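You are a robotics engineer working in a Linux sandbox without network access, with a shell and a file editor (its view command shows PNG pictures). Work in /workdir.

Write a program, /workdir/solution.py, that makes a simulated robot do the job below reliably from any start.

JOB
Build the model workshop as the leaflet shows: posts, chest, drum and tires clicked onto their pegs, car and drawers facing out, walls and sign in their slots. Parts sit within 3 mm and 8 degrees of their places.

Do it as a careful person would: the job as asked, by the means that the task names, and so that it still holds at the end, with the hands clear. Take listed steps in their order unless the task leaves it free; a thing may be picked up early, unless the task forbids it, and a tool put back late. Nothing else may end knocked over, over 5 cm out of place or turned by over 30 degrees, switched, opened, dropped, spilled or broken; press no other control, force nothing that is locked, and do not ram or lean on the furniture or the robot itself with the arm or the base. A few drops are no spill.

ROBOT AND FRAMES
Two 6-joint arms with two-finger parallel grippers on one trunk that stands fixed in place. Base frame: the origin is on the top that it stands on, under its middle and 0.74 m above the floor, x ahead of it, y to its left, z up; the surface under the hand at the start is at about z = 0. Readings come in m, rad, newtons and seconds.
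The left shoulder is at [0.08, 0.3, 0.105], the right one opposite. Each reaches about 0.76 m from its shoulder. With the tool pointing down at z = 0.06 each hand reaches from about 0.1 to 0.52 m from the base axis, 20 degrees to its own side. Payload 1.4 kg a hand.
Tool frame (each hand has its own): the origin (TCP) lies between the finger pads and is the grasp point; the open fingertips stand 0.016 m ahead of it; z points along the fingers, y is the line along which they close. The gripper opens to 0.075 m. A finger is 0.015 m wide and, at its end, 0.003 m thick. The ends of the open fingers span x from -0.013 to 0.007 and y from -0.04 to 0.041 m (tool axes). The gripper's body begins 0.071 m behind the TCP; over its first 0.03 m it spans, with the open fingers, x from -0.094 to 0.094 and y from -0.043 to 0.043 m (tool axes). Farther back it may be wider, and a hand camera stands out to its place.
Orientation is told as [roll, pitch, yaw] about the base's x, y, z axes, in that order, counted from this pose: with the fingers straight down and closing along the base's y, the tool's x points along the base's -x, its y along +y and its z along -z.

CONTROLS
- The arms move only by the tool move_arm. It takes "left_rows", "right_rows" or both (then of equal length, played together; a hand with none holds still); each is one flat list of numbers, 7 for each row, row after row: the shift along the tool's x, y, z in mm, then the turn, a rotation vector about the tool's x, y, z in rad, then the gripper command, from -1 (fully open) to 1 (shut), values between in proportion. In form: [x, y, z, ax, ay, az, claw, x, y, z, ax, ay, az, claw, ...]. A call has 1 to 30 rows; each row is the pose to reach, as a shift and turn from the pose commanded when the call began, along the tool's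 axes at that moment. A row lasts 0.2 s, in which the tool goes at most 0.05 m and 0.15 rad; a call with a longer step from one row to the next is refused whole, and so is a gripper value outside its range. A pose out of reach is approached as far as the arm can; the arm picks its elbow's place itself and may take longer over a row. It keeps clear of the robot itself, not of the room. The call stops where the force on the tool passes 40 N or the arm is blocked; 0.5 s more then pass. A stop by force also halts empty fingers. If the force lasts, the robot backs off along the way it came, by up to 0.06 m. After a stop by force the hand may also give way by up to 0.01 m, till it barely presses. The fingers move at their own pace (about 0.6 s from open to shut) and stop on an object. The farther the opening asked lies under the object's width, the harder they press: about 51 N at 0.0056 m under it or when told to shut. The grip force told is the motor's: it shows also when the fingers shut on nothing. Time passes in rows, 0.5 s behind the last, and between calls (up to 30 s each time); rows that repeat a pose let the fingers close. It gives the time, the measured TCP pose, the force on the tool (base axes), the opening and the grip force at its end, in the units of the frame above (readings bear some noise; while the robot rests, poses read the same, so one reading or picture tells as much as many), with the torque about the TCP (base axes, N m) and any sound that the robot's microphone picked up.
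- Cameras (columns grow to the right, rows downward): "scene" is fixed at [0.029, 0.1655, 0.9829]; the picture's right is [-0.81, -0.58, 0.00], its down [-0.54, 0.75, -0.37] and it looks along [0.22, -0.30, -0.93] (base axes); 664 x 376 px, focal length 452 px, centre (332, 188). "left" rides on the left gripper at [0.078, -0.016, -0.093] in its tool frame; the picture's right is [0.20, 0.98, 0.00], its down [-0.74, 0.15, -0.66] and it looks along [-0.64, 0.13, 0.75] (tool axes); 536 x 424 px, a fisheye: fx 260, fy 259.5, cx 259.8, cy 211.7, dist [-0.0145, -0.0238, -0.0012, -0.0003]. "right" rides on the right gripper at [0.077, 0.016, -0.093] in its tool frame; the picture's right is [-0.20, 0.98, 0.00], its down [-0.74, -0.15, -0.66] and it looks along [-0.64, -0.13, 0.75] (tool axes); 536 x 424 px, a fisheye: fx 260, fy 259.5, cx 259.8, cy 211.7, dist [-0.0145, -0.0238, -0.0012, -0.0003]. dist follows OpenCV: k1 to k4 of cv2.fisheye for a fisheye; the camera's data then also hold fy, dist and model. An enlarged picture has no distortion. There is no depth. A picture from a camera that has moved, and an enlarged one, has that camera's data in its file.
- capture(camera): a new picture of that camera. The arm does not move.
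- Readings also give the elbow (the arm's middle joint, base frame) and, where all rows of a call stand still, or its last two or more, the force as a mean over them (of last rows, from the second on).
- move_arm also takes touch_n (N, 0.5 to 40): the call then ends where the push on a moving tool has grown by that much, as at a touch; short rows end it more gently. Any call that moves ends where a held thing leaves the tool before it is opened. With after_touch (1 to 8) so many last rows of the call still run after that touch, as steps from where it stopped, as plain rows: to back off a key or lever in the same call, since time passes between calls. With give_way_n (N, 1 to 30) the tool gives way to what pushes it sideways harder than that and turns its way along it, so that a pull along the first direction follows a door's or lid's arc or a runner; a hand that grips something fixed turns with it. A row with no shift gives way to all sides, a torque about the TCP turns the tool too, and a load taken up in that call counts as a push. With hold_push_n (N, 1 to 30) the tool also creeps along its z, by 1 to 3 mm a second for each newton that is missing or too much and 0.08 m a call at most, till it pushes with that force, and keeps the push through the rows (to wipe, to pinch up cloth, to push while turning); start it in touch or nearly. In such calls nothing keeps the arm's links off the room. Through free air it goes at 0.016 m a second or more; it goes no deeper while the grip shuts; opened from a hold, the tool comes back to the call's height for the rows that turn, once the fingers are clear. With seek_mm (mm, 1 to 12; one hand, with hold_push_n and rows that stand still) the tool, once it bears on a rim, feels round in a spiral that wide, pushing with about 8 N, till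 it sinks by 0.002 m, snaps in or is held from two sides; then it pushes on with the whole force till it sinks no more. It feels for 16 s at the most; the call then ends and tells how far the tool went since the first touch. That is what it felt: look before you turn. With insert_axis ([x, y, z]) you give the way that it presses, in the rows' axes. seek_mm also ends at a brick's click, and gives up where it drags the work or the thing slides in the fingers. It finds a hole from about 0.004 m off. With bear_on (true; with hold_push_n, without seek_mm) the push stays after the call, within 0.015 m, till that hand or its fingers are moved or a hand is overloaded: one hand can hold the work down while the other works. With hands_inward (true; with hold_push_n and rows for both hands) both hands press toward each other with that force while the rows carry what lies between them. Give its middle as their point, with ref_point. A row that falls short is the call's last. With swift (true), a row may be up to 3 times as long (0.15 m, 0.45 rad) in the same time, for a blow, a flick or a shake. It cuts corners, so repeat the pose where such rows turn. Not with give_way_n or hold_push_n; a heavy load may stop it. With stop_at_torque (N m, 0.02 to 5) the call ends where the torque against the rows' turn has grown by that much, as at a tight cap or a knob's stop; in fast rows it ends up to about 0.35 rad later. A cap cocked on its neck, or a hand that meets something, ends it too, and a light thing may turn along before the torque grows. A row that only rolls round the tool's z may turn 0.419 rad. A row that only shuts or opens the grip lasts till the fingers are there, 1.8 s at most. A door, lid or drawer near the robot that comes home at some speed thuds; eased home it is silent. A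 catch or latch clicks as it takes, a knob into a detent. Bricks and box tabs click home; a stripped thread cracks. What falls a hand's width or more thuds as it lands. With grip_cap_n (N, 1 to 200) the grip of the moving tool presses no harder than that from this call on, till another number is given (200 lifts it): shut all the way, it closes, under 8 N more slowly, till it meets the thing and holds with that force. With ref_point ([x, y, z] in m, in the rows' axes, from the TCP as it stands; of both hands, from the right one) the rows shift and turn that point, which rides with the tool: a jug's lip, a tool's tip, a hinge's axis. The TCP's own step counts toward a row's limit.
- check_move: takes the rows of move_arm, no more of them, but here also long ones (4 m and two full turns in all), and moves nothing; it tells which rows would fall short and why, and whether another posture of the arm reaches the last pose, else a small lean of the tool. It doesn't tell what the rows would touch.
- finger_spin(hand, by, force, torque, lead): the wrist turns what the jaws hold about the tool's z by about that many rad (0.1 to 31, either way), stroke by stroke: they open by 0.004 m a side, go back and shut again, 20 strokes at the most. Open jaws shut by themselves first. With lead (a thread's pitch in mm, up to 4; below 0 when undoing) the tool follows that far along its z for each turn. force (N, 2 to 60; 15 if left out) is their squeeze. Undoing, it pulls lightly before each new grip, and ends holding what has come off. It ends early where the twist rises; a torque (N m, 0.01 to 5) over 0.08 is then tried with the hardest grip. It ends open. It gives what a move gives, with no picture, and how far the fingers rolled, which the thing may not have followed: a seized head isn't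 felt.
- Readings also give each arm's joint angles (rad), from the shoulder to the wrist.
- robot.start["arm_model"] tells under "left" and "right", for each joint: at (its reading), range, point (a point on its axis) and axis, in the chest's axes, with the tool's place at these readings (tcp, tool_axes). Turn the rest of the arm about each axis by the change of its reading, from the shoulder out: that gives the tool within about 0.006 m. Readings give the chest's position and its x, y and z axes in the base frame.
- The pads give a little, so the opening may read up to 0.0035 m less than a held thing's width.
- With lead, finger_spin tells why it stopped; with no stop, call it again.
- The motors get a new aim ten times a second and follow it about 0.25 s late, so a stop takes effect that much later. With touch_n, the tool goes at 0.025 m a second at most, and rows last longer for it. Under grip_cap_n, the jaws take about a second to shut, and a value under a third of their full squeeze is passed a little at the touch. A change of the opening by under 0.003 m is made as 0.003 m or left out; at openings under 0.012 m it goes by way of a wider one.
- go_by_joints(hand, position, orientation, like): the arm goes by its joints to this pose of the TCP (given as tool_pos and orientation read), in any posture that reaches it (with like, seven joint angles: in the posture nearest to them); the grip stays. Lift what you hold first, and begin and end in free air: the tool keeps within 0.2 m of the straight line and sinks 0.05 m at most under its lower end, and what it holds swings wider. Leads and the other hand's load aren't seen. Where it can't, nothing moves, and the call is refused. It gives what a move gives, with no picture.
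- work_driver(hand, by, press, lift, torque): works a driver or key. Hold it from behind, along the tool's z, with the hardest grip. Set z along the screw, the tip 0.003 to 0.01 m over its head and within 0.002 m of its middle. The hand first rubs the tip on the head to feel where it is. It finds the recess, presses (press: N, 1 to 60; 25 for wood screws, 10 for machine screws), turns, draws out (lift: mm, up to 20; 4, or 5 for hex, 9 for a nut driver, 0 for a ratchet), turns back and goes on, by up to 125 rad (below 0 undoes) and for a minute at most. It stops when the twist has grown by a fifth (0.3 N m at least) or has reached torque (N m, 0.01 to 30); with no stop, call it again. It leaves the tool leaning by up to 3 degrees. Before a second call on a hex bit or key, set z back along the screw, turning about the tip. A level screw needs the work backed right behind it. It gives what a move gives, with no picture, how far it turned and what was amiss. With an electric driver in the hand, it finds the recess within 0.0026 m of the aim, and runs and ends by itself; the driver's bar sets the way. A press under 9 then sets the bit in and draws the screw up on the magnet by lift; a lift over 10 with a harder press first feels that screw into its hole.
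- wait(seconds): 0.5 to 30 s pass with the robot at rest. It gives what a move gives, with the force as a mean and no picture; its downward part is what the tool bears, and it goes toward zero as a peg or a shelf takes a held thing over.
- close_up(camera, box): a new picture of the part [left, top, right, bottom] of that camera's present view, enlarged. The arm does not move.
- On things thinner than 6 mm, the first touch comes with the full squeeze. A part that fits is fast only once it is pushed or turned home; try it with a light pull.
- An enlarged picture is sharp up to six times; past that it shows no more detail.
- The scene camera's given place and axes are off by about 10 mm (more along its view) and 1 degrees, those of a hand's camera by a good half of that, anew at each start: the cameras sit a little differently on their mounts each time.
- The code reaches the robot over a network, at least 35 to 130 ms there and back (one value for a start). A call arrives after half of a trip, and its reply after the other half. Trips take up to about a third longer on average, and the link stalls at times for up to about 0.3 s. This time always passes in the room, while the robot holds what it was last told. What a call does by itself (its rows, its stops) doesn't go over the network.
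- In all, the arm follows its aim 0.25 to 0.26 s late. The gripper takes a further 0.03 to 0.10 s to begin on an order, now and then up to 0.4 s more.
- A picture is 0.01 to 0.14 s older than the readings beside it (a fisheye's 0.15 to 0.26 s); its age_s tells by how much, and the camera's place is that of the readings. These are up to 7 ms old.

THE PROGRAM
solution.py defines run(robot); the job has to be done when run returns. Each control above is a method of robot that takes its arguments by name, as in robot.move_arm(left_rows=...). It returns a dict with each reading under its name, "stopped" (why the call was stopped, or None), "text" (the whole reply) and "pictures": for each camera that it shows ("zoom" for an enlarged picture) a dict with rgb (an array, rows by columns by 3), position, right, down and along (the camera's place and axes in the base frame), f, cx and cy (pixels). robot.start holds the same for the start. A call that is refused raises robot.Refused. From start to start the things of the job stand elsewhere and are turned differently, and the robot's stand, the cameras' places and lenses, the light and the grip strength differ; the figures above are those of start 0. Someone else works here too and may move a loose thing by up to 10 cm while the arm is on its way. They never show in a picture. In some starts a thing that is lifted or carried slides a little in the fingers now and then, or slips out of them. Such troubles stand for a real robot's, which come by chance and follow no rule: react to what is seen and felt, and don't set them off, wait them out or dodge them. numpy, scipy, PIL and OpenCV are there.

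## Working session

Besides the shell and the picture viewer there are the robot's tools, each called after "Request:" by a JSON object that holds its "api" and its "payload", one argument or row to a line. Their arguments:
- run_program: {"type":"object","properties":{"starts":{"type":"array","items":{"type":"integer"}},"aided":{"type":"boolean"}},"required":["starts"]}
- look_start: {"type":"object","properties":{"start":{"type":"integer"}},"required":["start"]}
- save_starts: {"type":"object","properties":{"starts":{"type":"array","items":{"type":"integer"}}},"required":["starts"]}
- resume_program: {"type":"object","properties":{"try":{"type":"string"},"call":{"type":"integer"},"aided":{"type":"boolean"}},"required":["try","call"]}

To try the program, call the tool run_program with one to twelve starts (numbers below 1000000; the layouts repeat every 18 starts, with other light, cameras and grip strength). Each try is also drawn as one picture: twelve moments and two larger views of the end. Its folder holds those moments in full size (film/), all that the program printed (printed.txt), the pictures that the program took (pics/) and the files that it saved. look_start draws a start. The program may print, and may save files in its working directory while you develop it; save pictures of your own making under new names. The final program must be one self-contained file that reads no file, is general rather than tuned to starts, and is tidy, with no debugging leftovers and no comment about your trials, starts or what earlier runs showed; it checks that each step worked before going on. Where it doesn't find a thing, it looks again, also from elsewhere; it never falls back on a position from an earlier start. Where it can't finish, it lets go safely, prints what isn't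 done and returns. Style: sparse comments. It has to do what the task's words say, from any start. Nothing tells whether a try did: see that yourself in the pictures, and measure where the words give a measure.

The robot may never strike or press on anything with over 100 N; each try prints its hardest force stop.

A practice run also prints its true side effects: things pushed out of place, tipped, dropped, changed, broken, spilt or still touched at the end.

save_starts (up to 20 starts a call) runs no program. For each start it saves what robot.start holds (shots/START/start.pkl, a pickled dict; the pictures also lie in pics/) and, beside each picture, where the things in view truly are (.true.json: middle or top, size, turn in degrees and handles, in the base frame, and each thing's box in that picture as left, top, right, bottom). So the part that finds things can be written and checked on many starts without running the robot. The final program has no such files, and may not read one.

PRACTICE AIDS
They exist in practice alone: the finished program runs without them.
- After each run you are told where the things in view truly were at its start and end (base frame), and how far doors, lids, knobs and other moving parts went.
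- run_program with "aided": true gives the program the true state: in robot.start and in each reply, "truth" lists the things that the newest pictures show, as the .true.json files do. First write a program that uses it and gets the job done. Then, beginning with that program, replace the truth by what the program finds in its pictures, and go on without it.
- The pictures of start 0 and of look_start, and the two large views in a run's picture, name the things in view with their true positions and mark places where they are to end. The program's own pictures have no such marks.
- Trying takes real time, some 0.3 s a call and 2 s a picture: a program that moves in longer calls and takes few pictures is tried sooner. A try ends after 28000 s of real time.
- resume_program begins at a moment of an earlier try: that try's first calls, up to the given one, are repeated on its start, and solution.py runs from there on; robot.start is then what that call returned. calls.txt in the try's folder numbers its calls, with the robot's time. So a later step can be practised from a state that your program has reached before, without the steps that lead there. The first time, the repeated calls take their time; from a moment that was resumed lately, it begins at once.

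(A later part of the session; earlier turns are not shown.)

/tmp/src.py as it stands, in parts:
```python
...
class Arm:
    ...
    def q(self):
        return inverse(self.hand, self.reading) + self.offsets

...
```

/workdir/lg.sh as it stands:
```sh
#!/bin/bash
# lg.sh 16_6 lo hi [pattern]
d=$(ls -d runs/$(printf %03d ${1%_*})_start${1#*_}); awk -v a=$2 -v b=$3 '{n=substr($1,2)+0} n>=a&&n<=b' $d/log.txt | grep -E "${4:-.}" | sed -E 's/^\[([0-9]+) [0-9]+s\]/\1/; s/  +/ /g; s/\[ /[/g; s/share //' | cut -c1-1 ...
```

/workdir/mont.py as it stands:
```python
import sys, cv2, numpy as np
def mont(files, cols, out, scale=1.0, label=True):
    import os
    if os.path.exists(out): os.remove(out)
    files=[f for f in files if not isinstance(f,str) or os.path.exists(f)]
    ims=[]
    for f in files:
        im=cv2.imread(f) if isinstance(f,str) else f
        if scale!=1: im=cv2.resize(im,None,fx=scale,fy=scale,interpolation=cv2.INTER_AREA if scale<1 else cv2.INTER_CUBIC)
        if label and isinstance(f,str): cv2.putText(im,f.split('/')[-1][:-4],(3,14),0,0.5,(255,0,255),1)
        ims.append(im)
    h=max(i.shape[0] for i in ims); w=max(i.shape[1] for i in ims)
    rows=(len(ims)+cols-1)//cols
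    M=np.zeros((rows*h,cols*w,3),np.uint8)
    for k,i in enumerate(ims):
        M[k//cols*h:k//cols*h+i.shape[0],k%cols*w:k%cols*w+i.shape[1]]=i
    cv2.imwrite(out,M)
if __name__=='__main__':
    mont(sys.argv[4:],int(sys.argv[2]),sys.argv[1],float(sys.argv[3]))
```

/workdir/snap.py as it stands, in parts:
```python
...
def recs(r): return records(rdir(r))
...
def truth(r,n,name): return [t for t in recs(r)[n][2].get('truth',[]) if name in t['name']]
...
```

Request:
{"api": "run_program", "payload": {
  "starts": [29,31,24,44,18,19,20,25,28,32,39,47],
  "aided": true
}}

```text
start 29: the program ran to its end; ended at 1619 s after 1033 calls; force stops 0; side effects: none; picture: runs/019_start29/film.png
truly, at the start (base frame, m): workshop floor slab middle [0.279, -0.04, 0.013], turned -162.0 degrees; long brick wall middle [0.322, 0.258, 0.051], turned 6.0 degrees; notched brick wall middle [0.326, 0.213, 0.051], turned 6.0 degrees; notched brick wall middle [0.331, 0.169, 0.051], turned 6.0 degrees; workshop sign middle [0.335, 0.124, 0.021], turned 6.0 degrees; lift deck middle [0.374, -0.239, 0.009], turned -83.0 degrees; show coupe middle [0.339, -0.376, 0.016], turned 147.0 degrees; lift post middle [0.472, -0.271, 0.009], turned -61.0 degrees; lift post middle [0.224, -0.319, 0.007], turned 140.0 degrees; tool chest middle [0.445, 0.002, 0.01], turned 75.0 degrees; oil drum middle [0.266, -0.23, 0.01], turned -140.0 degrees; tire stack middle [0.289, -0.278, 0.013], turned 9.0 degrees; dashboard middle [0.321, 0.366, 0.017], turned -84.0 degrees; windshield middle [0.227, 0.352, 0.015], turned -84.0 degrees; push bar middle [0.404, 0.39, 0.01], turned -84.0 degrees; pickup bed middle [0.313, 0.451, 0.014], turned -84.0 degrees
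truly, at the end (base frame, m): workshop floor slab middle [0.207, -0.087, 0.013], turned -161.0 degrees; long brick wall middle [0.23, -0.154, 0.053], turned -161.0 degrees; notched brick wall middle [0.103, -0.122, 0.053], turned -71.0 degrees; notched brick wall middle [0.311, -0.051, 0.053], turned -71.0 degrees; workshop sign middle [0.19, -0.035, 0.1], turned 19.0 degrees; lift deck middle [0.374, -0.239, 0.009], turned -83.0 degrees; show coupe middle [0.339, -0.376, 0.016], turned 147.0 degrees; lift post middle [0.285, -0.063, 0.04], turned -176.0 degrees; lift post middle [0.361, -0.24, 0.018], turned 73.0 degrees; tool chest middle [0.164, -0.152, 0.032], turned -162.0 degrees; oil drum middle [0.129, -0.113, 0.029], turned -40.0 degrees; tire stack middle [0.144, -0.062, 0.029], turned 9.0 degrees; open cab middle [0.218, 0.441, 0.019], turned -84.0 degrees; windshield middle [0.227, 0.352, 0.015], turned -84.0 degrees; hot rod chassis middle [0.293, 0.65, 0.027], turned -84.0 degrees; flat box leaflet middle [0.558, 0.325, 0.133], turned 96.0 degrees
the slab is not where it was
the post slipped out of the hand
a post was not found
the slab is not where it was
the slab is not where it was
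the slab is not where it was
the slab is not where it was
the slab is not where it was
the right hand fell short
the slab is not where it was
the slab is not where it was
the slab is not where it was
the slab is not where it was
the slab is not where it was
the sign sits badly in the fingers
not done: post, deck, car

start 31: the program ran to its end; ended at 840 s after 585 calls; force stops 0; side effects: none; picture: runs/019_start31/film.png
truly, at the start (base frame, m): workshop floor slab middle [0.345, -0.034, 0.013], turned -92.0 degrees; long brick wall middle [0.379, 0.266, 0.051], turned 0.0 degrees; notched brick wall middle [0.379, 0.221, 0.051], turned 0.0 degrees; notched brick wall middle [0.379, 0.176, 0.051], turned 0.0 degrees; workshop sign middle [0.235, 0.097, 0.016], turned 90.0 degrees; lift deck middle [0.339, -0.228, 0.009], turned -84.0 degrees; show coupe middle [0.389, -0.381, 0.015], turned 90.0 degrees; lift post middle [0.319, -0.403, 0.007], turned -103.0 degrees; lift post middle [0.253, -0.353, 0.009], turned 1.0 degrees; tool chest middle [0.484, -0.208, 0.01], turned 65.0 degrees; oil drum middle [0.233, -0.262, 0.009], turned 48.0 degrees; tire stack middle [0.471, -0.266, 0.013], turned -4.0 degrees; dashboard middle [0.388, 0.373, 0.017], turned -90.0 degrees; push bar middle [0.473, 0.389, 0.01], turned -90.0 degrees; windshield middle [0.293, 0.368, 0.015], turned -90.0 degrees; pickup bed middle [0.388, 0.458, 0.014], turned -90.0 degrees
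truly, at the end (base frame, m): workshop floor slab middle [0.345, -0.034, 0.013], turned -92.0 degrees; long brick wall middle [0.416, -0.036, 0.053], turned -92.0 degrees; notched brick wall middle [0.342, -0.144, 0.053], turned -1.0 degrees; notched brick wall middle [0.348, 0.076, 0.053], turned -1.0 degrees; workshop sign middle [0.291, -0.034, 0.1], turned 88.0 degrees; lift deck middle [0.339, -0.228, 0.009], turned -84.0 degrees; show coupe middle [0.389, -0.381, 0.015], turned 90.0 degrees; lift post middle [0.376, -0.068, 0.025], turned -160.0 degrees; lift post middle [0.349, 0.047, 0.04], turned 153.0 degrees; tool chest middle [0.391, -0.097, 0.032], turned -92.0 degrees; oil drum middle [0.276, 0.007, 0.026], turned -127.0 degrees; tire stack middle [0.3, -0.085, 0.029], turned 11.0 degrees; windshield middle [0.293, 0.368, 0.015], turned -90.0 degrees; open cab middle [0.293, 0.458, 0.019], turned -90.0 degrees; dashboard middle [0.388, 0.373, 0.017], turned -90.0 degrees; pickup bed middle [0.388, 0.458, 0.014], turned -90.0 degrees
the post did not stay as it was put
the drum slipped out of the hand
not done: post, deck, car, drum

start 24: the program ran to its end; ended at 1419 s after 956 calls; force stops 0; side effects: none; picture: runs/019_start24/film.png
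truly, at the start (base frame, m): workshop floor slab middle [0.288, 0.073, 0.013], turned -168.0 degrees; long brick wall middle [0.338, 0.402, 0.051], turned 1.0 degrees; notched brick wall middle [0.339, 0.357, 0.051], turned 1.0 degrees; notched brick wall middle [0.34, 0.312, 0.051], turned 1.0 degrees; workshop sign middle [0.341, 0.267, 0.021], turned 1.0 degrees; lift deck middle [0.32, -0.126, 0.009], turned -83.0 degrees; show coupe middle [0.3, -0.255, 0.015], turned -107.0 degrees; lift post middle [0.137, 0.197, 0.007], turned -17.0 degrees; lift post middle [0.461, 0.067, 0.009], turned -166.0 degrees; tool chest middle [0.208, -0.218, 0.01], turned 157.0 degrees; oil drum middle [0.386, -0.25, 0.01], turned -75.0 degrees; tire stack middle [0.454, -0.122, 0.013], turned 112.0 degrees; model workshop leaflet middle [0.59, 0.004, 0.133], turned -89.0 degrees; flat box leaflet middle [0.578, 0.449, 0.133], turned 91.0 degrees; dashboard middle [0.346, 0.51, 0.017], turned -89.0 degrees; push bar middle [0.431, 0.526, 0.01], turned -89.0 degrees
truly, at the end (base frame, m): workshop floor slab middle [0.288, 0.073, 0.013], turned -168.0 degrees; long brick wall middle [0.302, 0.003, 0.053], turned 11.0 degrees; notched brick wall middle [0.396, 0.094, 0.053], turned -79.0 degrees; notched brick wall middle [0.18, 0.051, 0.053], turned -78.0 degrees; workshop sign middle [0.276, 0.125, 0.1], turned 11.0 degrees; lift deck middle [0.327, 0.078, 0.049], turned 12.0 degrees; show coupe middle [0.326, 0.079, 0.065], turned 101.0 degrees; lift post middle [0.284, 0.07, 0.04], turned 82.0 degrees; lift post middle [0.368, 0.087, 0.04], turned -48.0 degrees; tool chest middle [0.237, 0.013, 0.032], turned -169.0 degrees; tire stack middle [0.229, 0.105, 0.029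], turned 174.0 degrees; windshield middle [0.251, 0.503, 0.015], turned -89.0 degrees; dashboard middle [0.346, 0.51, 0.017], turned -89.0 degrees; open cab middle [0.249, 0.593, 0.019], turned -89.0 degrees; pickup bed middle [0.344, 0.595, 0.014], turned -89.0 degrees; push bar middle [0.431, 0.526, 0.01], turned -89.0 degrees
the workshop is built

start 44: the program ran to its end; ended at 960 s after 563 calls; force stops 0; side effects: none; picture: runs/019_start44/film.png
truly, at the start (base frame, m): workshop floor slab middle [0.286, -0.005, 0.013], turned 1.0 degrees; long brick wall middle [0.325, 0.271, 0.051], turned 4.0 degrees; notched brick wall middle [0.329, 0.226, 0.051], turned 4.0 degrees; notched brick wall middle [0.332, 0.181, 0.051], turned 4.0 degrees; workshop sign middle [0.336, 0.137, 0.021], turned 4.0 degrees; lift deck middle [0.399, -0.181, 0.009], turned -122.0 degrees; show coupe middle [0.433, -0.371, 0.015], turned 57.0 degrees; lift post middle [0.204, -0.138, 0.008], turned 164.0 degrees; lift post middle [0.268, -0.315, 0.009], turned 63.0 degrees; tool chest middle [0.272, -0.218, 0.01], turned -78.0 degrees; oil drum middle [0.348, -0.364, 0.01], turned 115.0 degrees; tire stack middle [0.274, -0.37, 0.013], turned -57.0 degrees; dashboard middle [0.327, 0.379, 0.017], turned -86.0 degrees; push bar middle [0.411, 0.4, 0.01], turned -86.0 degrees; flat box leaflet middle [0.563, 0.332, 0.133], turned 94.0 degrees; windshield middle [0.233, 0.367, 0.015], turned -86.0 degrees
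truly, at the end (base frame, m): workshop floor slab middle [0.286, -0.004, 0.013], turned 1.0 degrees; long brick wall middle [0.285, 0.067, 0.053], turned 1.0 degrees; notched brick wall middle [0.332, 0.236, 0.018], turned 4.0 degrees; notched brick wall middle [0.176, -0.006, 0.053], turned 91.0 degrees; workshop sign middle [0.336, 0.137, 0.021], turned 4.0 degrees; lift deck middle [0.248, -0.003, 0.049], turned 1.0 degrees; show coupe middle [0.247, -0.005, 0.065], turned -89.0 degrees; lift post middle [0.205, -0.003, 0.04], turned -153.0 degrees; lift post middle [0.291, -0.002, 0.04], turned -86.0 degrees; tool chest middle [0.347, 0.044, 0.032], turned 1.0 degrees; open cab middle [0.226, 0.457, 0.019], turned -86.0 degrees; windshield middle [0.233, 0.367, 0.015], turned -86.0 degrees; dashboard middle [0.327, 0.379, 0.017], turned -86.0 degrees; pickup bed middle [0.321, 0.464, 0.014], turned -86.0 degrees; fuel tank middle [0.405, 0.48, 0.014], turned -86.0 degrees; bucket seat middle [0.204, 0.616, 0.018], turned -86.0 degrees
the grip on the side wall is amiss
a side wall was not found
not done: side wall, sign

start 18: the program ran to its end; ended at 1277 s after 862 calls; force stops 0; side effects: none; picture: runs/019_start18/film.png
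truly, at the start (base frame, m): workshop floor slab middle [0.355, -0.037, 0.013], turned -95.0 degrees; long brick wall middle [0.4, 0.268, 0.051], turned -6.0 degrees; notched brick wall middle [0.396, 0.223, 0.051], turned -6.0 degrees; notched brick wall middle [0.391, 0.178, 0.051], turned -6.0 degrees; workshop sign middle [0.387, 0.133, 0.021], turned -6.0 degrees; lift deck middle [0.322, -0.242, 0.009], turned -111.0 degrees; show coupe middle [0.199, -0.368, 0.015], turned -98.0 degrees; lift post middle [0.178, -0.081, 0.007], turned 13.0 degrees; lift post middle [0.368, -0.361, 0.009], turned 112.0 degrees; tool chest middle [0.474, -0.095, 0.01], turned 129.0 degrees; oil drum middle [0.46, -0.255, 0.01], turned 149.0 degrees; tire stack middle [0.443, -0.371, 0.013], turned 31.0 degrees; dashboard middle [0.421, 0.374, 0.017], turned -96.0 degrees; windshield middle [0.326, 0.378, 0.015], turned -96.0 degrees; push bar middle [0.507, 0.38, 0.01], turned -96.0 degrees; pickup bed middle [0.429, 0.458, 0.014], turned -96.0 degrees
truly, at the end (base frame, m): workshop floor slab middle [0.351, -0.039, 0.013], turned -97.0 degrees; long brick wall middle [0.422, -0.047, 0.053], turned -97.0 degrees; notched brick wall middle [0.338, -0.149, 0.053], turned -7.0 degrees; notched brick wall middle [0.364, 0.071, 0.053], turned -7.0 degrees; workshop sign middle [0.297, -0.035, 0.1], turned -97.0 degrees; lift deck middle [0.357, -0.001, 0.049], turned -97.0 degrees; show coupe middle [0.357, -0.002, 0.065], turned 173.0 degrees; lift post middle [0.352, -0.044, 0.04], turned -174.0 degrees; lift post middle [0.362, 0.041, 0.04], turned 162.0 degrees; tool chest middle [0.391, -0.106, 0.032], turned -98.0 degrees; oil drum middle [0.341, -0.121, 0.029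], turned -5.0 degrees; windshield middle [0.326, 0.378, 0.015], turned -96.0 degrees; open cab middle [0.335, 0.468, 0.019], turned -96.0 degrees; dashboard middle [0.421, 0.374, 0.017], turned -96.0 degrees; pickup bed middle [0.429, 0.458, 0.014], turned -96.0 degrees; push bar middle [0.507, 0.38, 0.01], turned -96.0 degrees
the grip on the post is amiss
the chest slipped out of the hand
the workshop is built

start 19: the program ran to its end; ended at 1031 s after 642 calls; force stops 0; side effects: none; picture: runs/019_start19/film.png
truly, at the start (base frame, m): workshop floor slab middle [0.191, 0.057, 0.013], turned -179.0 degrees; long brick wall middle [0.339, 0.296, 0.051], turned -4.0 degrees; notched brick wall middle [0.335, 0.251, 0.051], turned -4.0 degrees; notched brick wall middle [0.332, 0.206, 0.051], turned -4.0 degrees; workshop sign middle [0.328, 0.161, 0.021], turned -4.0 degrees; lift deck middle [0.358, -0.136, 0.009], turned -171.0 degrees; show coupe middle [0.21, -0.211, 0.016], turned -24.0 degrees; lift post middle [0.188, -0.336, 0.009], turned -6.0 degrees; tool chest middle [0.371, 0.044, 0.01], turned 138.0 degrees; oil drum middle [0.341, -0.341, 0.01], turned -51.0 degrees; tire stack middle [0.362, -0.234, 0.013], turned 130.0 degrees; dashboard middle [0.357, 0.402, 0.017], turned -94.0 degrees; windshield middle [0.261, 0.404, 0.015], turned -94.0 degrees; open cab middle [0.268, 0.494, 0.019], turned -94.0 degrees; model workshop leaflet middle [0.551, -0.124, 0.133], turned -94.0 degrees; pickup bed middle [0.363, 0.487, 0.014], turned -94.0 degrees
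truly, at the end (base frame, m): workshop floor slab middle [0.191, 0.057, 0.013], turned -179.0 degrees; long brick wall middle [0.192, -0.014, 0.053], turned -179.0 degrees; notched brick wall middle [0.081, 0.055, 0.053], turned -89.0 degrees; notched brick wall middle [0.301, 0.059, 0.053], turned -89.0 degrees; workshop sign middle [0.191, 0.111, 0.1], turned 1.0 degrees; lift deck middle [0.229, 0.056, 0.049], turned -179.0 degrees; show coupe middle [0.229, 0.056, 0.065], turned 91.0 degrees; lift post middle [0.186, 0.055, 0.04], turned -49.0 degrees; lift post middle [0.272, 0.056, 0.04], turned -44.0 degrees; tool chest middle [0.129, 0.008, 0.032], turned -180.0 degrees; oil drum middle [0.109, 0.056, 0.029], turned -43.0 degrees; tire stack middle [0.138, 0.1, 0.029], turned 71.0 degrees; windshield middle [0.261, 0.404, 0.015], turned -94.0 degrees; open cab middle [0.268, 0.494, 0.019], turned -94.0 degrees; dashboard middle [0.357, 0.402, 0.017], turned -94.0 degrees; pickup bed middle [0.363, 0.487, 0.014], turned -94.0 degrees
the chest is not where it was
the workshop is built

start 20: the program ran to its end; ended at 6666 s after 4933 calls; force stops 1, the hardest at 44 N; side effects: none; picture: runs/019_start20/film.png
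truly, at the start (base frame, m): workshop floor slab middle [0.232, 0.05, 0.013], turned 157.0 degrees; long brick wall middle [0.314, 0.36, 0.051], turned 7.0 degrees; notched brick wall middle [0.32, 0.315, 0.051], turned 7.0 degrees; notched brick wall middle [0.325, 0.271, 0.051], turned 7.0 degrees; workshop sign middle [0.331, 0.226, 0.021], turned 7.0 degrees; lift deck middle [0.422, -0.171, 0.009], turned -73.0 degrees; show coupe middle [0.415, -0.289, 0.016], turned -163.0 degrees; lift post middle [0.454, 0.078, 0.009], turned 51.0 degrees; lift post middle [0.269, -0.25, 0.009], turned -174.0 degrees; tool chest middle [0.474, -0.062, 0.01], turned 76.0 degrees; oil drum middle [0.262, -0.134, 0.01], turned -173.0 degrees; tire stack middle [0.502, -0.272, 0.013], turned -57.0 degrees; flat box leaflet middle [0.549, 0.431, 0.133], turned 97.0 degrees; dashboard middle [0.311, 0.468, 0.017], turned -83.0 degrees; push bar middle [0.394, 0.493, 0.01], turned -83.0 degrees; windshield middle [0.217, 0.451, 0.015], turned -83.0 degrees
truly, at the end (base frame, m): workshop floor slab middle [0.301, 0.003, 0.013], turned 156.0 degrees; long brick wall middle [0.272, -0.062, 0.053], turned -24.0 degrees; notched brick wall middle [0.201, 0.048, 0.053], turned -114.0 degrees; notched brick wall middle [0.401, -0.043, 0.053], turned -114.0 degrees; workshop sign middle [0.323, 0.052, 0.1], turned -24.0 degrees; lift deck middle [0.335, -0.015, 0.049], turned -24.0 degrees; show coupe middle [0.334, -0.014, 0.065], turned 65.0 degrees; lift post middle [0.374, -0.032, 0.04], turned -111.0 degrees; lift post middle [0.296, 0.003, 0.04], turned 172.0 degrees; tool chest middle [0.225, -0.015, 0.032], turned 156.0 degrees; oil drum middle [0.162, 0.16, 0.012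], turned -129.0 degrees; tire stack middle [0.272, 0.065, 0.029], turned -19.0 degrees; windshield middle [0.217, 0.451, 0.015], turned -83.0 degrees; dashboard middle [0.311, 0.468, 0.017], turned -83.0 degrees; open cab middle [0.207, 0.541, 0.019], turned -83.0 degrees; push bar middle [0.394, 0.493, 0.01], turned -83.0 degrees
the post has shifted
the post did not stay as it was put
the post is not where it was
the slab is not where it was
the post did not stay as it was put
the post is not where it was
the post has shifted
the chest has shifted
the grip on the chest is amiss
the drum did not stay as it was put
the drum has shifted
the drum has shifted
the drum does not go into its place
the drum does not go into its place
the drum does not go into its place
the drum does not go into its place
the drum does not go into its place
the drum does not go into its place
the drum does not go into its place
the drum does not go into its place
the drum does not go into its place
row 13 steps farther than a row can; nothing moved
row 15 steps farther than a row can; nothing moved
row 20 steps farther than a row can; nothing moved
the drum does not go into its place
the drum does not go into its place
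row 18 steps farther than a row can; nothing moved
row 11 steps farther than a row can; nothing moved
the drum does not go into its place
the drum does not go into its place
the drum does not go into its place
the drum does not go into its place
row 4 steps farther than a row can; nothing moved
the drum does not go into its place
the drum does not go into its place
the drum does not go into its place
the drum does not go into its place
the drum does not go into its place
the drum does not go into its place
the drum does not go into its place
the drum does not go into its place
the drum does not go into its place
row 21 steps farther than a row can; nothing moved
the drum does not go into its place
row 20 steps farther than a row can; nothing moved
row 20 steps farther than a row can; nothing moved
row 19 steps farther than a row can; nothing moved
row 13 steps farther than a row can; nothing moved
the drum does not go into its place
the drum does not go into its place
not done: drum

start 25: the program ran to its end; ended at 1320 s after 810 calls; force stops 0; side effects: none; picture: runs/019_start25/film.png
truly, at the start (base frame, m): workshop floor slab middle [0.326, 0.055, 0.013], turned 3.0 degrees; long brick wall middle [0.353, 0.374, 0.051], turned 2.0 degrees; notched brick wall middle [0.355, 0.329, 0.051], turned 2.0 degrees; notched brick wall middle [0.357, 0.284, 0.051], turned 2.0 degrees; workshop sign middle [0.359, 0.239, 0.021], turned 2.0 degrees; lift deck middle [0.399, -0.104, 0.009], turned -84.0 degrees; show coupe middle [0.389, -0.272, 0.016], turned -32.0 degrees; lift post middle [0.48, 0.081, 0.009], turned -10.0 degrees; lift post middle [0.289, -0.185, 0.009], turned -115.0 degrees; tool chest middle [0.22, -0.11, 0.009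], turned -24.0 degrees; oil drum middle [0.477, -0.01, 0.01], turned 72.0 degrees; tire stack middle [0.294, -0.247, 0.013], turned -48.0 degrees; dashboard middle [0.359, 0.481, 0.017], turned -88.0 degrees; flat box leaflet middle [0.593, 0.426, 0.133], turned 92.0 degrees; windshield middle [0.264, 0.473, 0.015], turned -88.0 degrees; push bar middle [0.443, 0.5, 0.01], turned -88.0 degrees
truly, at the end (base frame, m): workshop floor slab middle [0.326, 0.055, 0.013], turned 3.0 degrees; long brick wall middle [0.323, 0.126, 0.053], turned 3.0 degrees; notched brick wall middle [0.436, 0.06, 0.053], turned 93.0 degrees; notched brick wall middle [0.216, 0.05, 0.053], turned 93.0 degrees; workshop sign middle [0.328, 0.001, 0.1], turned 3.0 degrees; lift deck middle [0.288, 0.056, 0.049], turned 3.0 degrees; show coupe middle [0.287, 0.057, 0.065], turned -87.0 degrees; lift post middle [0.245, 0.054, 0.04], turned -62.0 degrees; lift post middle [0.331, 0.058, 0.04], turned -59.0 degrees; tool chest middle [0.385, 0.106, 0.032], turned 3.0 degrees; oil drum middle [0.408, 0.059, 0.029], turned 32.0 degrees; tire stack middle [0.38, 0.014, 0.029], turned -73.0 degrees; windshield middle [0.264, 0.473, 0.015], turned -88.0 degrees; dashboard middle [0.359, 0.481, 0.017], turned -88.0 degrees; open cab middle [0.261, 0.563, 0.019], turned -88.0 degrees; pickup bed middle [0.356, 0.566, 0.014], turned -88.0 degrees
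a chest was not found
the car did not stay as it was put
the workshop is built

start 28: the program ran to its end; ended at 1096 s after 795 calls; force stops 1, the hardest at 41 N; side effects: none; picture: runs/019_start28/film.png
truly, at the start (base frame, m): workshop floor slab middle [0.377, -0.055, 0.013], turned -92.0 degrees; long brick wall middle [0.415, 0.251, 0.051], turned -5.0 degrees; notched brick wall middle [0.411, 0.206, 0.051], turned -5.0 degrees; notched brick wall middle [0.407, 0.161, 0.051], turned -5.0 degrees; workshop sign middle [0.403, 0.116, 0.021], turned -5.0 degrees; lift deck middle [0.353, -0.277, 0.009], turned -84.0 degrees; show coupe middle [0.387, -0.386, 0.016], turned 171.0 degrees; lift post middle [0.25, 0.026, 0.009], turned 169.0 degrees; lift post middle [0.222, -0.253, 0.009], turned 145.0 degrees; tool chest middle [0.455, -0.318, 0.01], turned -22.0 degrees; oil drum middle [0.503, 0.049, 0.01], turned 14.0 degrees; tire stack middle [0.236, -0.336, 0.013], turned -172.0 degrees; dashboard middle [0.434, 0.357, 0.017], turned -95.0 degrees; windshield middle [0.339, 0.36, 0.015], turned -95.0 degrees; push bar middle [0.52, 0.365, 0.01], turned -95.0 degrees; open cab middle [0.347, 0.45, 0.019], turned -95.0 degrees
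truly, at the end (base frame, m): workshop floor slab middle [0.377, -0.055, 0.013], turned -92.0 degrees; long brick wall middle [0.448, -0.058, 0.053], turned -92.0 degrees; notched brick wall middle [0.38, 0.055, 0.053], turned -2.0 degrees; notched brick wall middle [0.374, -0.165, 0.053], turned -2.0 degrees; workshop sign middle [0.323, -0.053, 0.1], turned -92.0 degrees; lift deck middle [0.38, -0.018, 0.049], turned -92.0 degrees; show coupe middle [0.38, -0.017, 0.065], turned 178.0 degrees; lift post middle [0.381, 0.026, 0.04], turned 179.0 degrees; lift post middle [0.379, -0.06, 0.04], turned 149.0 degrees; tool chest middle [0.423, -0.119, 0.032], turned -92.0 degrees; oil drum middle [0.503, 0.049, 0.01], turned 14.0 degrees; tire stack middle [0.332, -0.106, 0.029], turned -156.0 degrees; windshield middle [0.339, 0.36, 0.015], turned -95.0 degrees; open cab middle [0.347, 0.45, 0.019], turned -95.0 degrees; dashboard middle [0.434, 0.357, 0.017], turned -95.0 degrees; pickup bed middle [0.442, 0.442, 0.014], turned -95.0 degrees
the left hand ran into something
the post is not where it was
the sign sits badly in the fingers
not done: drum

start 32: the program ran to its end; ended at 1021 s after 701 calls; force stops 0; side effects: none; picture: runs/019_start32/film.png
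truly, at the start (base frame, m): workshop floor slab middle [0.294, -0.041, 0.013], turned 176.0 degrees; long brick wall middle [0.383, 0.311, 0.051], turned -3.0 degrees; notched brick wall middle [0.381, 0.266, 0.051], turned -3.0 degrees; notched brick wall middle [0.379, 0.221, 0.051], turned -3.0 degrees; workshop sign middle [0.377, 0.176, 0.021], turned -3.0 degrees; lift deck middle [0.33, -0.201, 0.009], turned -97.0 degrees; show coupe middle [0.367, -0.34, 0.015], turned -116.0 degrees; lift post middle [0.229, -0.21, 0.009], turned 115.0 degrees; lift post middle [0.284, -0.337, 0.009], turned -123.0 degrees; tool chest middle [0.439, 0.099, 0.01], turned 174.0 degrees; oil drum middle [0.469, -0.286, 0.01], turned 92.0 degrees; tire stack middle [0.211, -0.304, 0.013], turned -100.0 degrees; dashboard middle [0.398, 0.417, 0.017], turned -93.0 degrees; windshield middle [0.303, 0.417, 0.015], turned -93.0 degrees; push bar middle [0.484, 0.428, 0.01], turned -93.0 degrees; pickup bed middle [0.402, 0.502, 0.014], turned -93.0 degrees
truly, at the end (base frame, m): workshop floor slab middle [0.294, -0.041, 0.013], turned 176.0 degrees; long brick wall middle [0.288, -0.112, 0.053], turned -4.0 degrees; notched brick wall middle [0.184, -0.033, 0.053], turned -94.0 degrees; notched brick wall middle [0.404, -0.049, 0.053], turned -94.0 degrees; workshop sign middle [0.299, 0.013, 0.1], turned -4.0 degrees; lift deck middle [0.332, -0.046, 0.049], turned -4.0 degrees; show coupe middle [0.331, -0.046, 0.065], turned 86.0 degrees; lift post middle [0.374, -0.049, 0.04], turned 47.0 degrees; lift post middle [0.289, -0.043, 0.04], turned -87.0 degrees; tool chest middle [0.228, -0.084, 0.032], turned 176.0 degrees; windshield middle [0.303, 0.417, 0.015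], turned -93.0 degrees; open cab middle [0.307, 0.507, 0.019], turned -93.0 degrees; dashboard middle [0.398, 0.417, 0.017], turned -93.0 degrees; pickup bed middle [0.402, 0.502, 0.014], turned -93.0 degrees; push bar middle [0.484, 0.428, 0.01], turned -93.0 degrees; bucket seat middle [0.305, 0.667, 0.018], turned -93.0 degrees
the post slipped out of the hand
the workshop is built

start 39: the program ran to its end; ended at 1195 s after 801 calls; force stops 0; side effects: none; picture: runs/019_start39/film.png
truly, at the start (base frame, m): workshop floor slab middle [0.383, -0.009, 0.013], turned -94.0 degrees; long brick wall middle [0.376, 0.311, 0.051], turned -5.0 degrees; notched brick wall middle [0.372, 0.266, 0.051], turned -5.0 degrees; notched brick wall middle [0.367, 0.221, 0.051], turned -5.0 degrees; workshop sign middle [0.363, 0.176, 0.021], turned -5.0 degrees; lift deck middle [0.324, -0.203, 0.009], turned -100.0 degrees; show coupe middle [0.277, -0.325, 0.015], turned 76.0 degrees; lift post middle [0.188, -0.279, 0.009], turned 24.0 degrees; lift post middle [0.403, -0.294, 0.009], turned -6.0 degrees; tool chest middle [0.225, 0.061, 0.01], turned 156.0 degrees; oil drum middle [0.435, -0.181, 0.01], turned -60.0 degrees; tire stack middle [0.185, -0.101, 0.012], turned -15.0 degrees; dashboard middle [0.395, 0.417, 0.017], turned -95.0 degrees; push bar middle [0.481, 0.424, 0.01], turned -95.0 degrees; windshield middle [0.3, 0.421, 0.015], turned -95.0 degrees; pickup bed middle [0.403, 0.502, 0.014], turned -95.0 degrees
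truly, at the end (base frame, m): workshop floor slab middle [0.383, -0.009, 0.013], turned -94.0 degrees; long brick wall middle [0.454, -0.013, 0.053], turned -94.0 degrees; notched brick wall middle [0.39, 0.102, 0.053], turned -4.0 degrees; notched brick wall middle [0.376, -0.118, 0.053], turned -4.0 degrees; workshop sign middle [0.329, -0.003, 0.1], turned -94.0 degrees; lift deck middle [0.388, 0.029, 0.049], turned -94.0 degrees; show coupe middle [0.388, 0.029, 0.065], turned 176.0 degrees; lift post middle [0.385, -0.014, 0.04], turned 118.0 degrees; lift post middle [0.391, 0.072, 0.04], turned -129.0 degrees; tool chest middle [0.427, -0.074, 0.032], turned -94.0 degrees; oil drum middle [0.378, -0.09, 0.029], turned -72.0 degrees; tire stack middle [0.336, -0.057, 0.029], turned -40.0 degrees; windshield middle [0.3, 0.421, 0.015], turned -95.0 degrees; open cab middle [0.309, 0.51, 0.019], turned -95.0 degrees; dashboard middle [0.395, 0.417, 0.017], turned -95.0 degrees; pickup bed middle [0.403, 0.502, 0.014], turned -95.0 degrees
the left hand fell short
the workshop is built

start 47: the program ran to its end; ended at 1024 s after 679 calls; force stops 0; side effects: none; picture: runs/019_start47/film.png
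truly, at the start (base frame, m): workshop floor slab middle [0.279, -0.04, 0.013], turned -162.0 degrees; long brick wall middle [0.322, 0.258, 0.051], turned 6.0 degrees; notched brick wall middle [0.326, 0.213, 0.051], turned 6.0 degrees; notched brick wall middle [0.331, 0.169, 0.051], turned 6.0 degrees; workshop sign middle [0.335, 0.124, 0.021], turned 6.0 degrees; lift deck middle [0.374, -0.239, 0.009], turned -83.0 degrees; show coupe middle [0.339, -0.376, 0.016], turned 147.0 degrees; lift post middle [0.472, -0.271, 0.009], turned -61.0 degrees; lift post middle [0.224, -0.319, 0.007], turned 140.0 degrees; tool chest middle [0.445, 0.002, 0.01], turned 75.0 degrees; oil drum middle [0.266, -0.23, 0.01], turned -140.0 degrees; tire stack middle [0.289, -0.278, 0.013], turned 9.0 degrees; dashboard middle [0.321, 0.366, 0.017], turned -84.0 degrees; windshield middle [0.227, 0.352, 0.015], turned -84.0 degrees; push bar middle [0.404, 0.39, 0.01], turned -84.0 degrees; pickup bed middle [0.313, 0.451, 0.014], turned -84.0 degrees
truly, at the end (base frame, m): workshop floor slab middle [0.279, -0.04, 0.013], turned -162.0 degrees; long brick wall middle [0.301, -0.107, 0.053], turned 18.0 degrees; notched brick wall middle [0.383, -0.005, 0.053], turned -72.0 degrees; notched brick wall middle [0.174, -0.073, 0.053], turned -72.0 degrees; workshop sign middle [0.261, 0.012, 0.1], turned -162.0 degrees; lift deck middle [0.316, -0.029, 0.049], turned 18.0 degrees; show coupe middle [0.316, -0.028, 0.065], turned 109.0 degrees; lift post middle [0.356, -0.017, 0.04], turned -36.0 degrees; lift post middle [0.275, -0.043, 0.04], turned -85.0 degrees; tool chest middle [0.235, -0.105, 0.032], turned -163.0 degrees; oil drum middle [0.201, -0.065, 0.029],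 turned -98.0 degrees; open cab middle [0.218, 0.441, 0.019], turned -84.0 degrees; windshield middle [0.227, 0.352, 0.015], turned -84.0 degrees; dashboard middle [0.321, 0.366, 0.017], turned -84.0 degrees; pickup bed middle [0.313, 0.451, 0.014], turned -84.0 degrees; push bar middle [0.404, 0.39, 0.01], turned -84.0 degrees
the car is not where it was
the workshop is built
```

```bash
cd /workdir && grep -n "TROUBLE\|====\|HOME" runs/019_start44/log.txt | tail -6 | cut -c1-110; n=$(grep "TROUBLE the grip" runs/019_start44/log.txt | head -1 | sed -E 's/^\[([0-9]+).*/\1/'); ./lg.sh 19_44 $((n-32)) $((n+8)); cat ov.py; cat t45.py
```

```text
271:[458 781s] ==== side wall right seat 2.8 (1, 22) (1, 22) tilt 48
298:[505 862s] HOME side wall 0
303:[510 869s] ==== side wall left spot 5.2 (1, 29) (1, 29) tilt 6
309:[528 900s] ==== side wall right seat 2.4 (1, 23) (1, 23) tilt 43
312:[539 921s] TROUBLE the grip on the side wall is amiss
314:[542 931s] ==== stuck side wall
508 slab 0.90 n 656 [0.31 -0.21 -0.35 -0.22 0.1 -0.06]
509 look side wall 0.80 n 324 [-0.13 -0.5 -2.26 -0.92 -0.22 0.11]
509 inspected side wall 1.2 0.9
510 ==== side wall left spot 5.2 (1, 29) (1, 29) tilt 6
513 look side wall 0.50 n 232 [-0.46 -0.72 -2.19 -0.51 0.19 -0.24]
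517 shut 4.0 [-0.45 0.2 0.59 -0.15 0.17 0.03]
520 gauge side wall 0.82 n 228 [-0.16 0.02 -1.38 0.08 -0.76 -0.38] 5
526 opened [9.16 -2.79 -10.7 -0.31 -1.65 -0.15] [-1.7 1.2 0. ]
528 look side wall 0.61 n 183 [-1.52 0.44 0.8 4.94 -0.2 -0.45]
528 ==== side wall right seat 2.4 (1, 23) (1, 23) tilt 43
531 look side wall 0.48 n 132 [0.55 -3.45 0.94 -10.58 -0.32 0.25]
538 shut 0.0 [-10.43 11.32 -2.99 -0.25 -0.03 0.4 ]
539 TROUBLE the grip on the side wall is amiss
542 none side wall 0.00 n 0 [0.334 0.186 0.053]
542 ==== stuck side wall
545 slab 0.93 n 304 [0.06 -1.68 -1.26 -0.9 -0.57 -0.52]
546 look long wall 0.92 n 496 [0.33 0.8 -0.99 -0.02 0.06 0.09]
546 inspected long wall 1.3 0.1
import sys,glob
from mont import mont
fs=[]
for a in sys.argv[2:]:
    d,_,pat=a.partition(':');r=glob.glob(f'runs/{d.split("_")[0].zfill(3)}_start{d.split("_")[1]}')[0]
    al=sorted(glob.glob(r+'/o*.jpg'))
    if pat and pat[0].isdigit():
        for p in pat.split(','):
            lo,_,hi=p.partition('-');fs+=[f for f in al if int(lo)<=int(f.split('/')[-1][1:5])<=int(hi or lo)]
    else: fs+=[f for f in al if pat in f]
cols=int(sys.argv[1]);mont(fs,cols,'v/a.png',min(1,1900/cols/536),False);print(len(fs))
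from snap import *
import re,sys
r,lo,hi,name=sys.argv[1],int(sys.argv[2]),int(sys.argv[3]),sys.argv[4]
last=None
for l in open(rdir(r)+'/log.txt'):
    m=re.match(r'\[(\d+) \d+s\] (.*)',l)
    if not m or not lo<=int(m[1])<=hi: continue
    n=int(m[1]);t=re.sub(' +',' ',m[2])
    if ' miss' in t:
        if n==last: continue
        last=n;v=[float(x) for x in re.findall(r'-?\d+\.\d*(?:e[-+]\d+)?',t)]
        S=truth(r,n,'slab');W=truth(r,n,name)
        if not(S and W): continue
        S=S[0];R=about(2,-S['yaw']*DEG);W=min(W,key=lambda w:norm(np.subtract(w['centre'],recs(r)[n][2].get('right_tool_pos') or S['centre']))*0+abs(norm(np.subtract(w['centre'],S['centre'])[:2])-0.1)-w['centre'][2])
        print(n,'est',np.round([(v[0]+v[3])/2,v[1],v[4],(v[2]+v[5])/2],1),'F',np.round(v[-3:]),'true',np.round(R@np.subtract(W['centre'],S['centre'])*1000-[0,0,40]),round(W['yaw']-S['yaw'])%180,W['tilt'],[x['tilt'] for x in truth(r,n,'long')])
    elif not re.match('slab|gauge|eased',t): print(n,t[:80])
```

```bash
cd /workdir && grep -h " real " runs/019*/log.txt | tr '\n' ' '; cat > tt.py <<'E'
from snap import *
# tt.py run lo hi name : truth trace
r,lo,hi,name=sys.argv[1],int(sys.argv[2]),int(sys.argv[3]),sys.argv[4];R=recs(r);last=None
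for k in range(lo,min(hi+1,len(R))):
    nm,a,x=R[k];hs=[kk[:-5] for kk in a if kk.endswith('rows')]
    t=[(np.round(np.multiply(q['centre'],1000)).astype(int).tolist(),round(q['yaw']),q['tilt']) for q in truth(r,k,name)]
    if len(sys.argv)>5 and t==last: continue
    last=t
    s=f"{hs[0][0]}{len(a[hs[0]+'_rows'])//7} {np.round(np.multiply(x[hs[0]+'_tool_pos'],1000))} w{x[hs[0]+'_width']*1000:.1f} F{np.round(x[hs[0]+'_contact_force'])}" if hs else nm
    print(k,s,(x.get('stopped') or '')[:25],*t[:2],x.get('heard') or '')
E
./py tt.py 19_44 519 540 notched; ./py ov.py 4 19_44:513,528,531,542
```

```text
[861 1276s] real 3136 [641 1031s] real 2392 [4921 6666s] real 20538 [955 1419s] real 3358 [809 1320s] real 2927 [794 1096s] real 2674 [1032 1619s] real 3824 [584 840s] real 1959 [700 1021s] real 2431 [800 1195s] real 2836 [562 960s] real 2161 [678 1024s] real 2317 519 l5 [333. 190. 115.] w4.0 F[ 1. -0. -1.]  ([335, 185, 94], 5, 1) ([176, -6, 53], 91, 0) 
520 close_up  ([335, 184, 94], 5, 1) ([176, -6, 53], 91, 0) 
521 l8 [333. 192.  80.] w4.0 F[ 3. -0. 12.]  ([335, 185, 60], 5, 0) ([176, -6, 53], 91, 0) 
522 l2 [333. 192.  79.] w4.0 F[ 2. -1. 24.]  ([335, 185, 60], 5, 0) ([176, -6, 53], 91, 0) 
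523 l2 [331. 192.  76.] w4.0 F[ 1.  1. 26.]  ([335, 185, 60], 5, 0) ([176, -6, 53], 91, 0) 
524 l2 [332. 192.  75.] w4.0 F[-2.  0. 27.]  ([335, 185, 60], 5, 0) ([176, -6, 53], 91, 0) 
525 l2 [332. 192.  75.] w4.0 F[-2.  1. 30.]  ([335, 185, 60], 5, 0) ([176, -6, 53], 91, 0) 
526 l4 [341. 189.  64.] w34.0 F[-2.  1.  0.]  ([335, 193, 59], 4, 10) ([176, -6, 53], 91, 0) 
527 l8 [334. 192. 111.] w34.0 F[-1.  0. -2.]  ([335, 194, 59], 4, 9) ([176, -6, 53], 91, 0) 
528 close_up  ([335, 194, 59], 4, 9) ([176, -6, 53], 91, 0) 
529 l12 [222. 389. 214.] w34.0 F[1. 0. 1.]  ([332, 236, 18], 4, 90) ([176, -6, 53], 91, 0) 
530 r25 [334. 186. 118.] w34.0 F[-2. -5. -2.]  ([332, 236, 18], 4, 90) ([176, -6, 53], 91, 0) 
531 close_up  ([332, 236, 18], 4, 90) ([176, -6, 53], 91, 0) 
532 r5 [326. 172. 102.] w14.1 F[-1. -1.  1.]  ([332, 236, 18], 4, 90) ([176, -6, 53], 91, 0) 
533 r5 [329. 180.  78.] w14.1 F[-1. -2.  1.]  ([332, 236, 18], 4, 90) ([176, -6, 53], 91, 0) 
534 r3 [330. 180.  76.] w14.1 F[-0. -0.  1.]  ([332, 236, 18], 4, 90) ([176, -6, 53], 91, 0) 
535 r3 [330. 181.  76.] w14.1 F[-2. -1.  1.]  ([332, 236, 18], 4, 90) ([176, -6, 53], 91, 0) 
536 r3 [329. 181.  76.] w14.1 F[-0. -0.  0.]  ([332, 236, 18], 4, 90) ([176, -6, 53], 91, 0) 
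537 r3 [330. 181.  73.] w14.1 F[ 0.  2. -1.]  ([332, 236, 18], 4, 90) ([176, -6, 53], 91, 0) 
538 r5 [329. 181.  73.] w0.0 F[ 1.  1. -2.]  ([332, 236, 18], 4, 90) ([176, -6, 53], 91, 0) 
539 r4 [329. 181.  73.] w13.9 F[2. 4. 0.]  ([332, 236, 18], 4, 90) ([176, -6, 53], 91, 0) 
540 r25 [ 219. -389.  212.] w13.9 F[ 1. -0.  2.]  ([332, 236, 18], 4, 90) ([176, -6, 53], 91, 0) 
4
```

View /workdir/v/a.png

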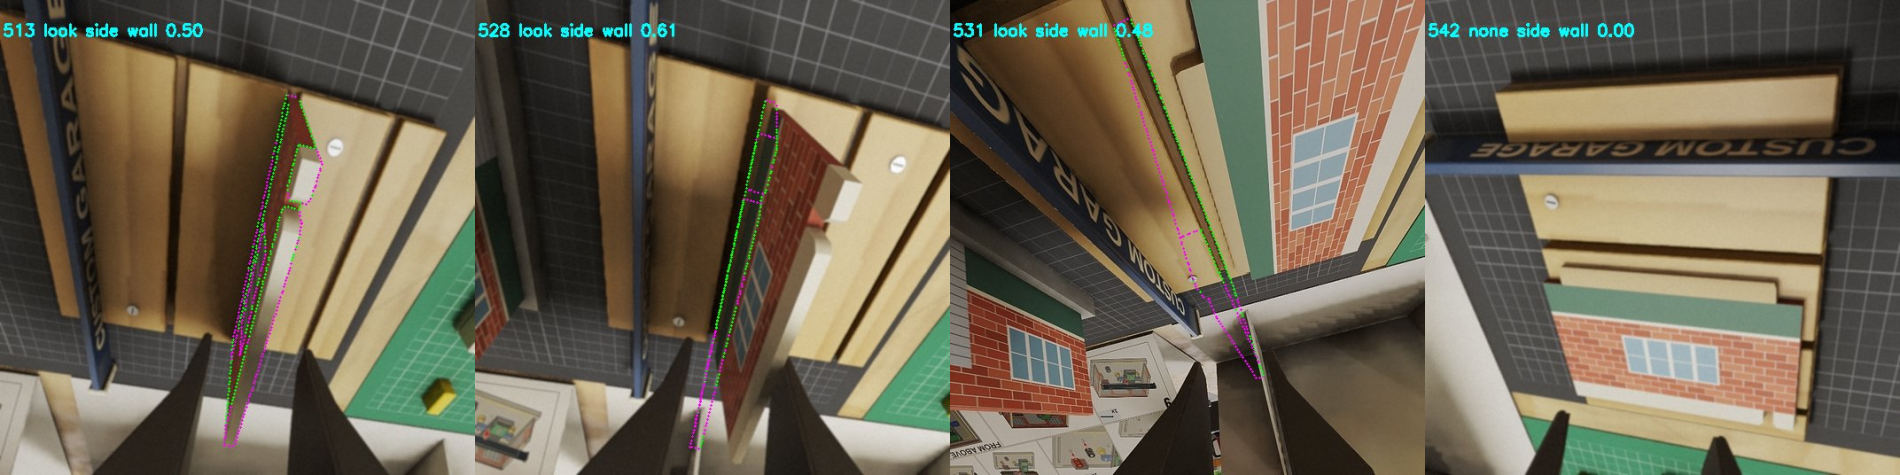

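```bash
cd /workdir && grep -h "TROUBLE\|====\|HOME\|identified post\|identified drum" runs/019_start31/log.txt | cut -c1-130 | head -32; echo; grep -h "TROUBLE\|====\|HOME\|identified drum\|STOP" runs/019_start28/log.txt | grep -v "sank" | cut -c1-130 | head -40
```

```text
[82 179s] identified drum 194 [ 0.232 -0.262  0.011] [-0.999  0.043 -0.014] [ 0.018  0.041 -0.999]
[84 184s] identified post 125 [ 0.319 -0.404  0.01 ] [-0.993 -0.065 -0.103] [-0.103 -0.065 -0.993]
[86 188s] identified post 89 [ 0.252 -0.354  0.011] [-0.988 -0.028 -0.15 ] [-0.149 -0.035 -0.988]
[94 213s] ==== post right spot 5.3 (0, 18) (0, 21) tilt 54
[109 244s] ==== post right seat 0.0 (1, 30) (1, 30) tilt 0
[180 314s] HOME post 1
[182 318s] ==== post right spot 6.2 (1, 14) (1, 14) tilt 3
[196 345s] ==== post right spot 4.0 (0, 19) (0, 21) tilt 54
[214 374s] TROUBLE the post did not stay as it was put
[220 384s] identified post 118 [ 0.383 -0.071  0.025] [-0.995  0.054 -0.088] [ 0.041  0.094 -0.995]
[220 384s] ==== no plan post
[220 384s] ==== stuck post
[220 384s] ==== chest right spot 6.9 (3, 12) (3, 12) tilt 18
[235 419s] ==== chest right spot 4.3 (3, 20) (3, 21) tilt 54
[253 449s] ==== chest right seat 0.8 (0, 29) (0, 29) tilt 6
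[290 495s] HOME chest 0
[292 498s] ==== tires right seat 0.1 (0, 30) (0, 30) tilt 0
[354 561s] HOME tires 1
[356 564s] ==== drum right spot 3.3 (0, 20) (0, 21) tilt 54
[365 586s] TROUBLE the drum slipped out of the hand
[369 596s] identified drum 183 [0.277 0.004 0.025] [-0.997 -0.028 -0.066] [ 0.07  -0.016 -0.997]
[369 596s] ==== no plan drum
[369 596s] ==== stuck drum
[369 596s] ==== long wall left seat 0.7 (0, 26) (0, 26) tilt 24
[412 644s] HOME long wall 0
[420 656s] ==== side wall left seat 0.0 (1, 30) (1, 30) tilt 0
[459 694s] HOME side wall 0
[463 697s] ==== side wall left seat 1.5 (1, 24) (1, 24) tilt 36
[515 748s] HOME side wall 0
[529 768s] ==== sign left seat 0.5 (0, 27) (0, 27) tilt 18
[557 803s] HOME sign 0

[82 180s] identified drum 159 [0.502 0.048 0.012] [-1.    -0.002 -0.012] [ 0.011  0.005 -1.   ]
[95 217s] ==== post right spot 3.5 (0, 38) (0, 37) tilt 42
[113 251s] ==== post left seat 0.0 (0, 30) (0, 30) tilt 0
[150 299s] HOME post 0
[152 302s] ==== post left spot 5.0 (0, 40) (0, 38) tilt 48
[161 322s] STOP stopped in row 3 (left hand): the force on the tool passed its limit at 41 N (the readings
[161 322s] TROUBLE the left hand ran into something
[161 322s] ==== post left spot 3.4 (0, 38) (0, 37) tilt 42
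[163 326s] TROUBLE the post is not where it was
[167 336s] ==== post right spot 5.6 (1, 18) (1, 21) tilt 54
[184 365s] ==== post right seat 0.0 (0, 30) (0, 30) tilt 0
[218 404s] HOME post 0
[220 407s] ==== deck right seat 0.3 (1, 28) (1, 28) tilt 12
[253 441s] HOME deck 0
[257 445s] ==== car right seat 1.1 (0, 28) (0, 28) tilt 12
[281 473s] HOME car 0
[285 477s] ==== chest right spot 6.5 (2, 45) (2, 45) tilt 0
[301 506s] ==== chest right spot 4.2 (2, 38) (2, 36) tilt 36
[316 533s] ==== chest right seat 0.0 (0, 30) (0, 30) tilt 0
[442 658s] HOME chest 3
[445 666s] ==== tires right seat 0.1 (0, 30) (0, 30) tilt 0
[485 712s] HOME tires 0
[487 715s] ==== stuck drum
[490 717s] ==== long wall left seat 1.1 (1, 25) (1, 25) tilt 30
[568 814s] HOME long wall 0
[572 818s] ==== side wall left seat 0.0 (1, 29) (1, 29) tilt 6
[625 872s] HOME side wall 0
[629 876s] ==== side wall left seat 2.8 (1, 22) (1, 22) tilt 48
[674 940s] HOME side wall 0
[696 974s] ==== sign left seat 3.3 (0, 28) (0, 28) tilt 12
[737 1022s] TROUBLE the sign sits badly in the fingers
[737 1022s] ==== sign left spot 2.1 (0, 30) (0, 30) tilt 0
[746 1037s] ==== sign right seat 0.1 (0, 29) (0, 29) tilt 6
[774 1071s] HOME sign 0
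```

```bash
cd /workdir && grep -h "TROUBLE\|====\|HOME\|identified drum\|identified post\|STOP" runs/019_start20/log.txt | grep -v "sank" | cut -c1-120 | head -48
```

```text
[79 187s] identified drum 141 [ 0.26  -0.134  0.011] [-1.    -0.    -0.015] [-0.015 -0.002 -1.   ]
[81 192s] identified post 82 [0.454 0.078 0.011] [-0.99   0.042 -0.137] [-0.118 -0.081 -0.99 ]
[83 198s] identified post 90 [ 0.268 -0.251  0.011] [-0.993  0.033 -0.11 ] [ 0.002 -0.115 -0.993]
[92 225s] ==== post left spot 3.9 (0, 39) (0, 37) tilt 42
[96 246s] TROUBLE the post has shifted
[96 246s] ==== post left spot 4.1 (0, 39) (0, 37) tilt 42
[115 275s] TROUBLE the post did not stay as it was put
[126 297s] identified post -63 [0.198 0.144 0.025] [-1.    -0.005 -0.028] [-0.017 -0.023 -1.   ]
[149 344s] identified post -27 [0.192 0.147 0.025] [-0.995 -0.002 -0.105] [-0.072 -0.076 -0.995]
[191 440s] identified post 55 [0.459 0.081 0.01 ] [-0.984  0.01  -0.177] [-0.116 -0.134 -0.984]
[191 440s] ==== post right spot 9.7 (3, 9) (3, 9) tilt 27
[195 457s] TROUBLE the post is not where it was
[199 470s] identified post 52 [0.458 0.08  0.01 ] [-0.989  0.048 -0.142] [-0.125 -0.084 -0.989]
[199 470s] ==== post right spot 9.7 (1, 10) (1, 10) tilt 21
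[215 506s] ==== post right spot 3.7 (2, 39) (2, 38) tilt 48
[232 539s] ==== post left seat 0.0 (1, 30) (1, 30) tilt 0
[245 557s] TROUBLE the slab is not where it was
[248 566s] ==== post left spot 2.0 (1, 30) (1, 30) tilt 0
[257 585s] STOP stopped in row 2 (left hand): the force on the tool passed its limit at 44 N (the readings
[259 587s] TROUBLE the post did not stay as it was put
[262 595s] identified post 77 [ 0.153 -0.124  0.023] [-0.012  0.002  1.   ] [ 0.867  0.498 -0.012]
[262 595s] ==== post right seat 0.0 (0, 30) (0, 30) tilt 2
[301 642s] HOME post 0
[303 645s] ==== post right spot 6.1 (1, 10) (1, 10) tilt 21
[305 654s] TROUBLE the post is not where it was
[312 671s] identified post 81 [0.194 0.146 0.008] [-0.997  0.034 -0.068] [-0.072 -0.024 -0.997]
[312 671s] ==== post right spot 6.1 (1, 13) (1, 13) tilt 3
[328 704s] ==== post left spot 3.7 (2, 39) (2, 38) tilt 48
[331 718s] TROUBLE the post has shifted
[331 718s] ==== post left spot 3.3 (0, 38) (0, 37) tilt 42
[349 747s] ==== post left seat 0.0 (1, 30) (1, 30) tilt 0
[386 788s] HOME post 0
[388 791s] ==== deck right seat 0.2 (1, 29) (1, 29) tilt 5
[411 821s] HOME deck 0
[415 825s] ==== car right spot 2.8 (0, 29) (0, 29) tilt 6
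[432 854s] ==== car right seat 0.7 (1, 29) (1, 29) tilt 6
[465 897s] HOME car 0
[469 901s] ==== chest right spot 5.1 (0, 12) (0, 12) tilt 18
[471 911s] TROUBLE the chest has shifted
[471 911s] ==== chest right spot 5.0 (0, 13) (0, 13) tilt 12
[481 926s] TROUBLE the grip on the chest is amiss
[484 930s] ==== chest right spot 6.4 (4, 58) (4, 58) tilt 12
[500 960s] ==== chest right spot 3.6 (3, 20) (3, 21) tilt 54
[515 989s] ==== chest right seat 0.0 (1, 30) (1, 30) tilt 0
[539 1020s] HOME chest 0
[541 1023s] ==== tires right seat 0.8 (0, 32) (0, 32) tilt 13
[573 1066s] HOME tires 0
[575 1069s] ==== drum right spot 5.5 (0, 19) (0, 22) tilt 48
```

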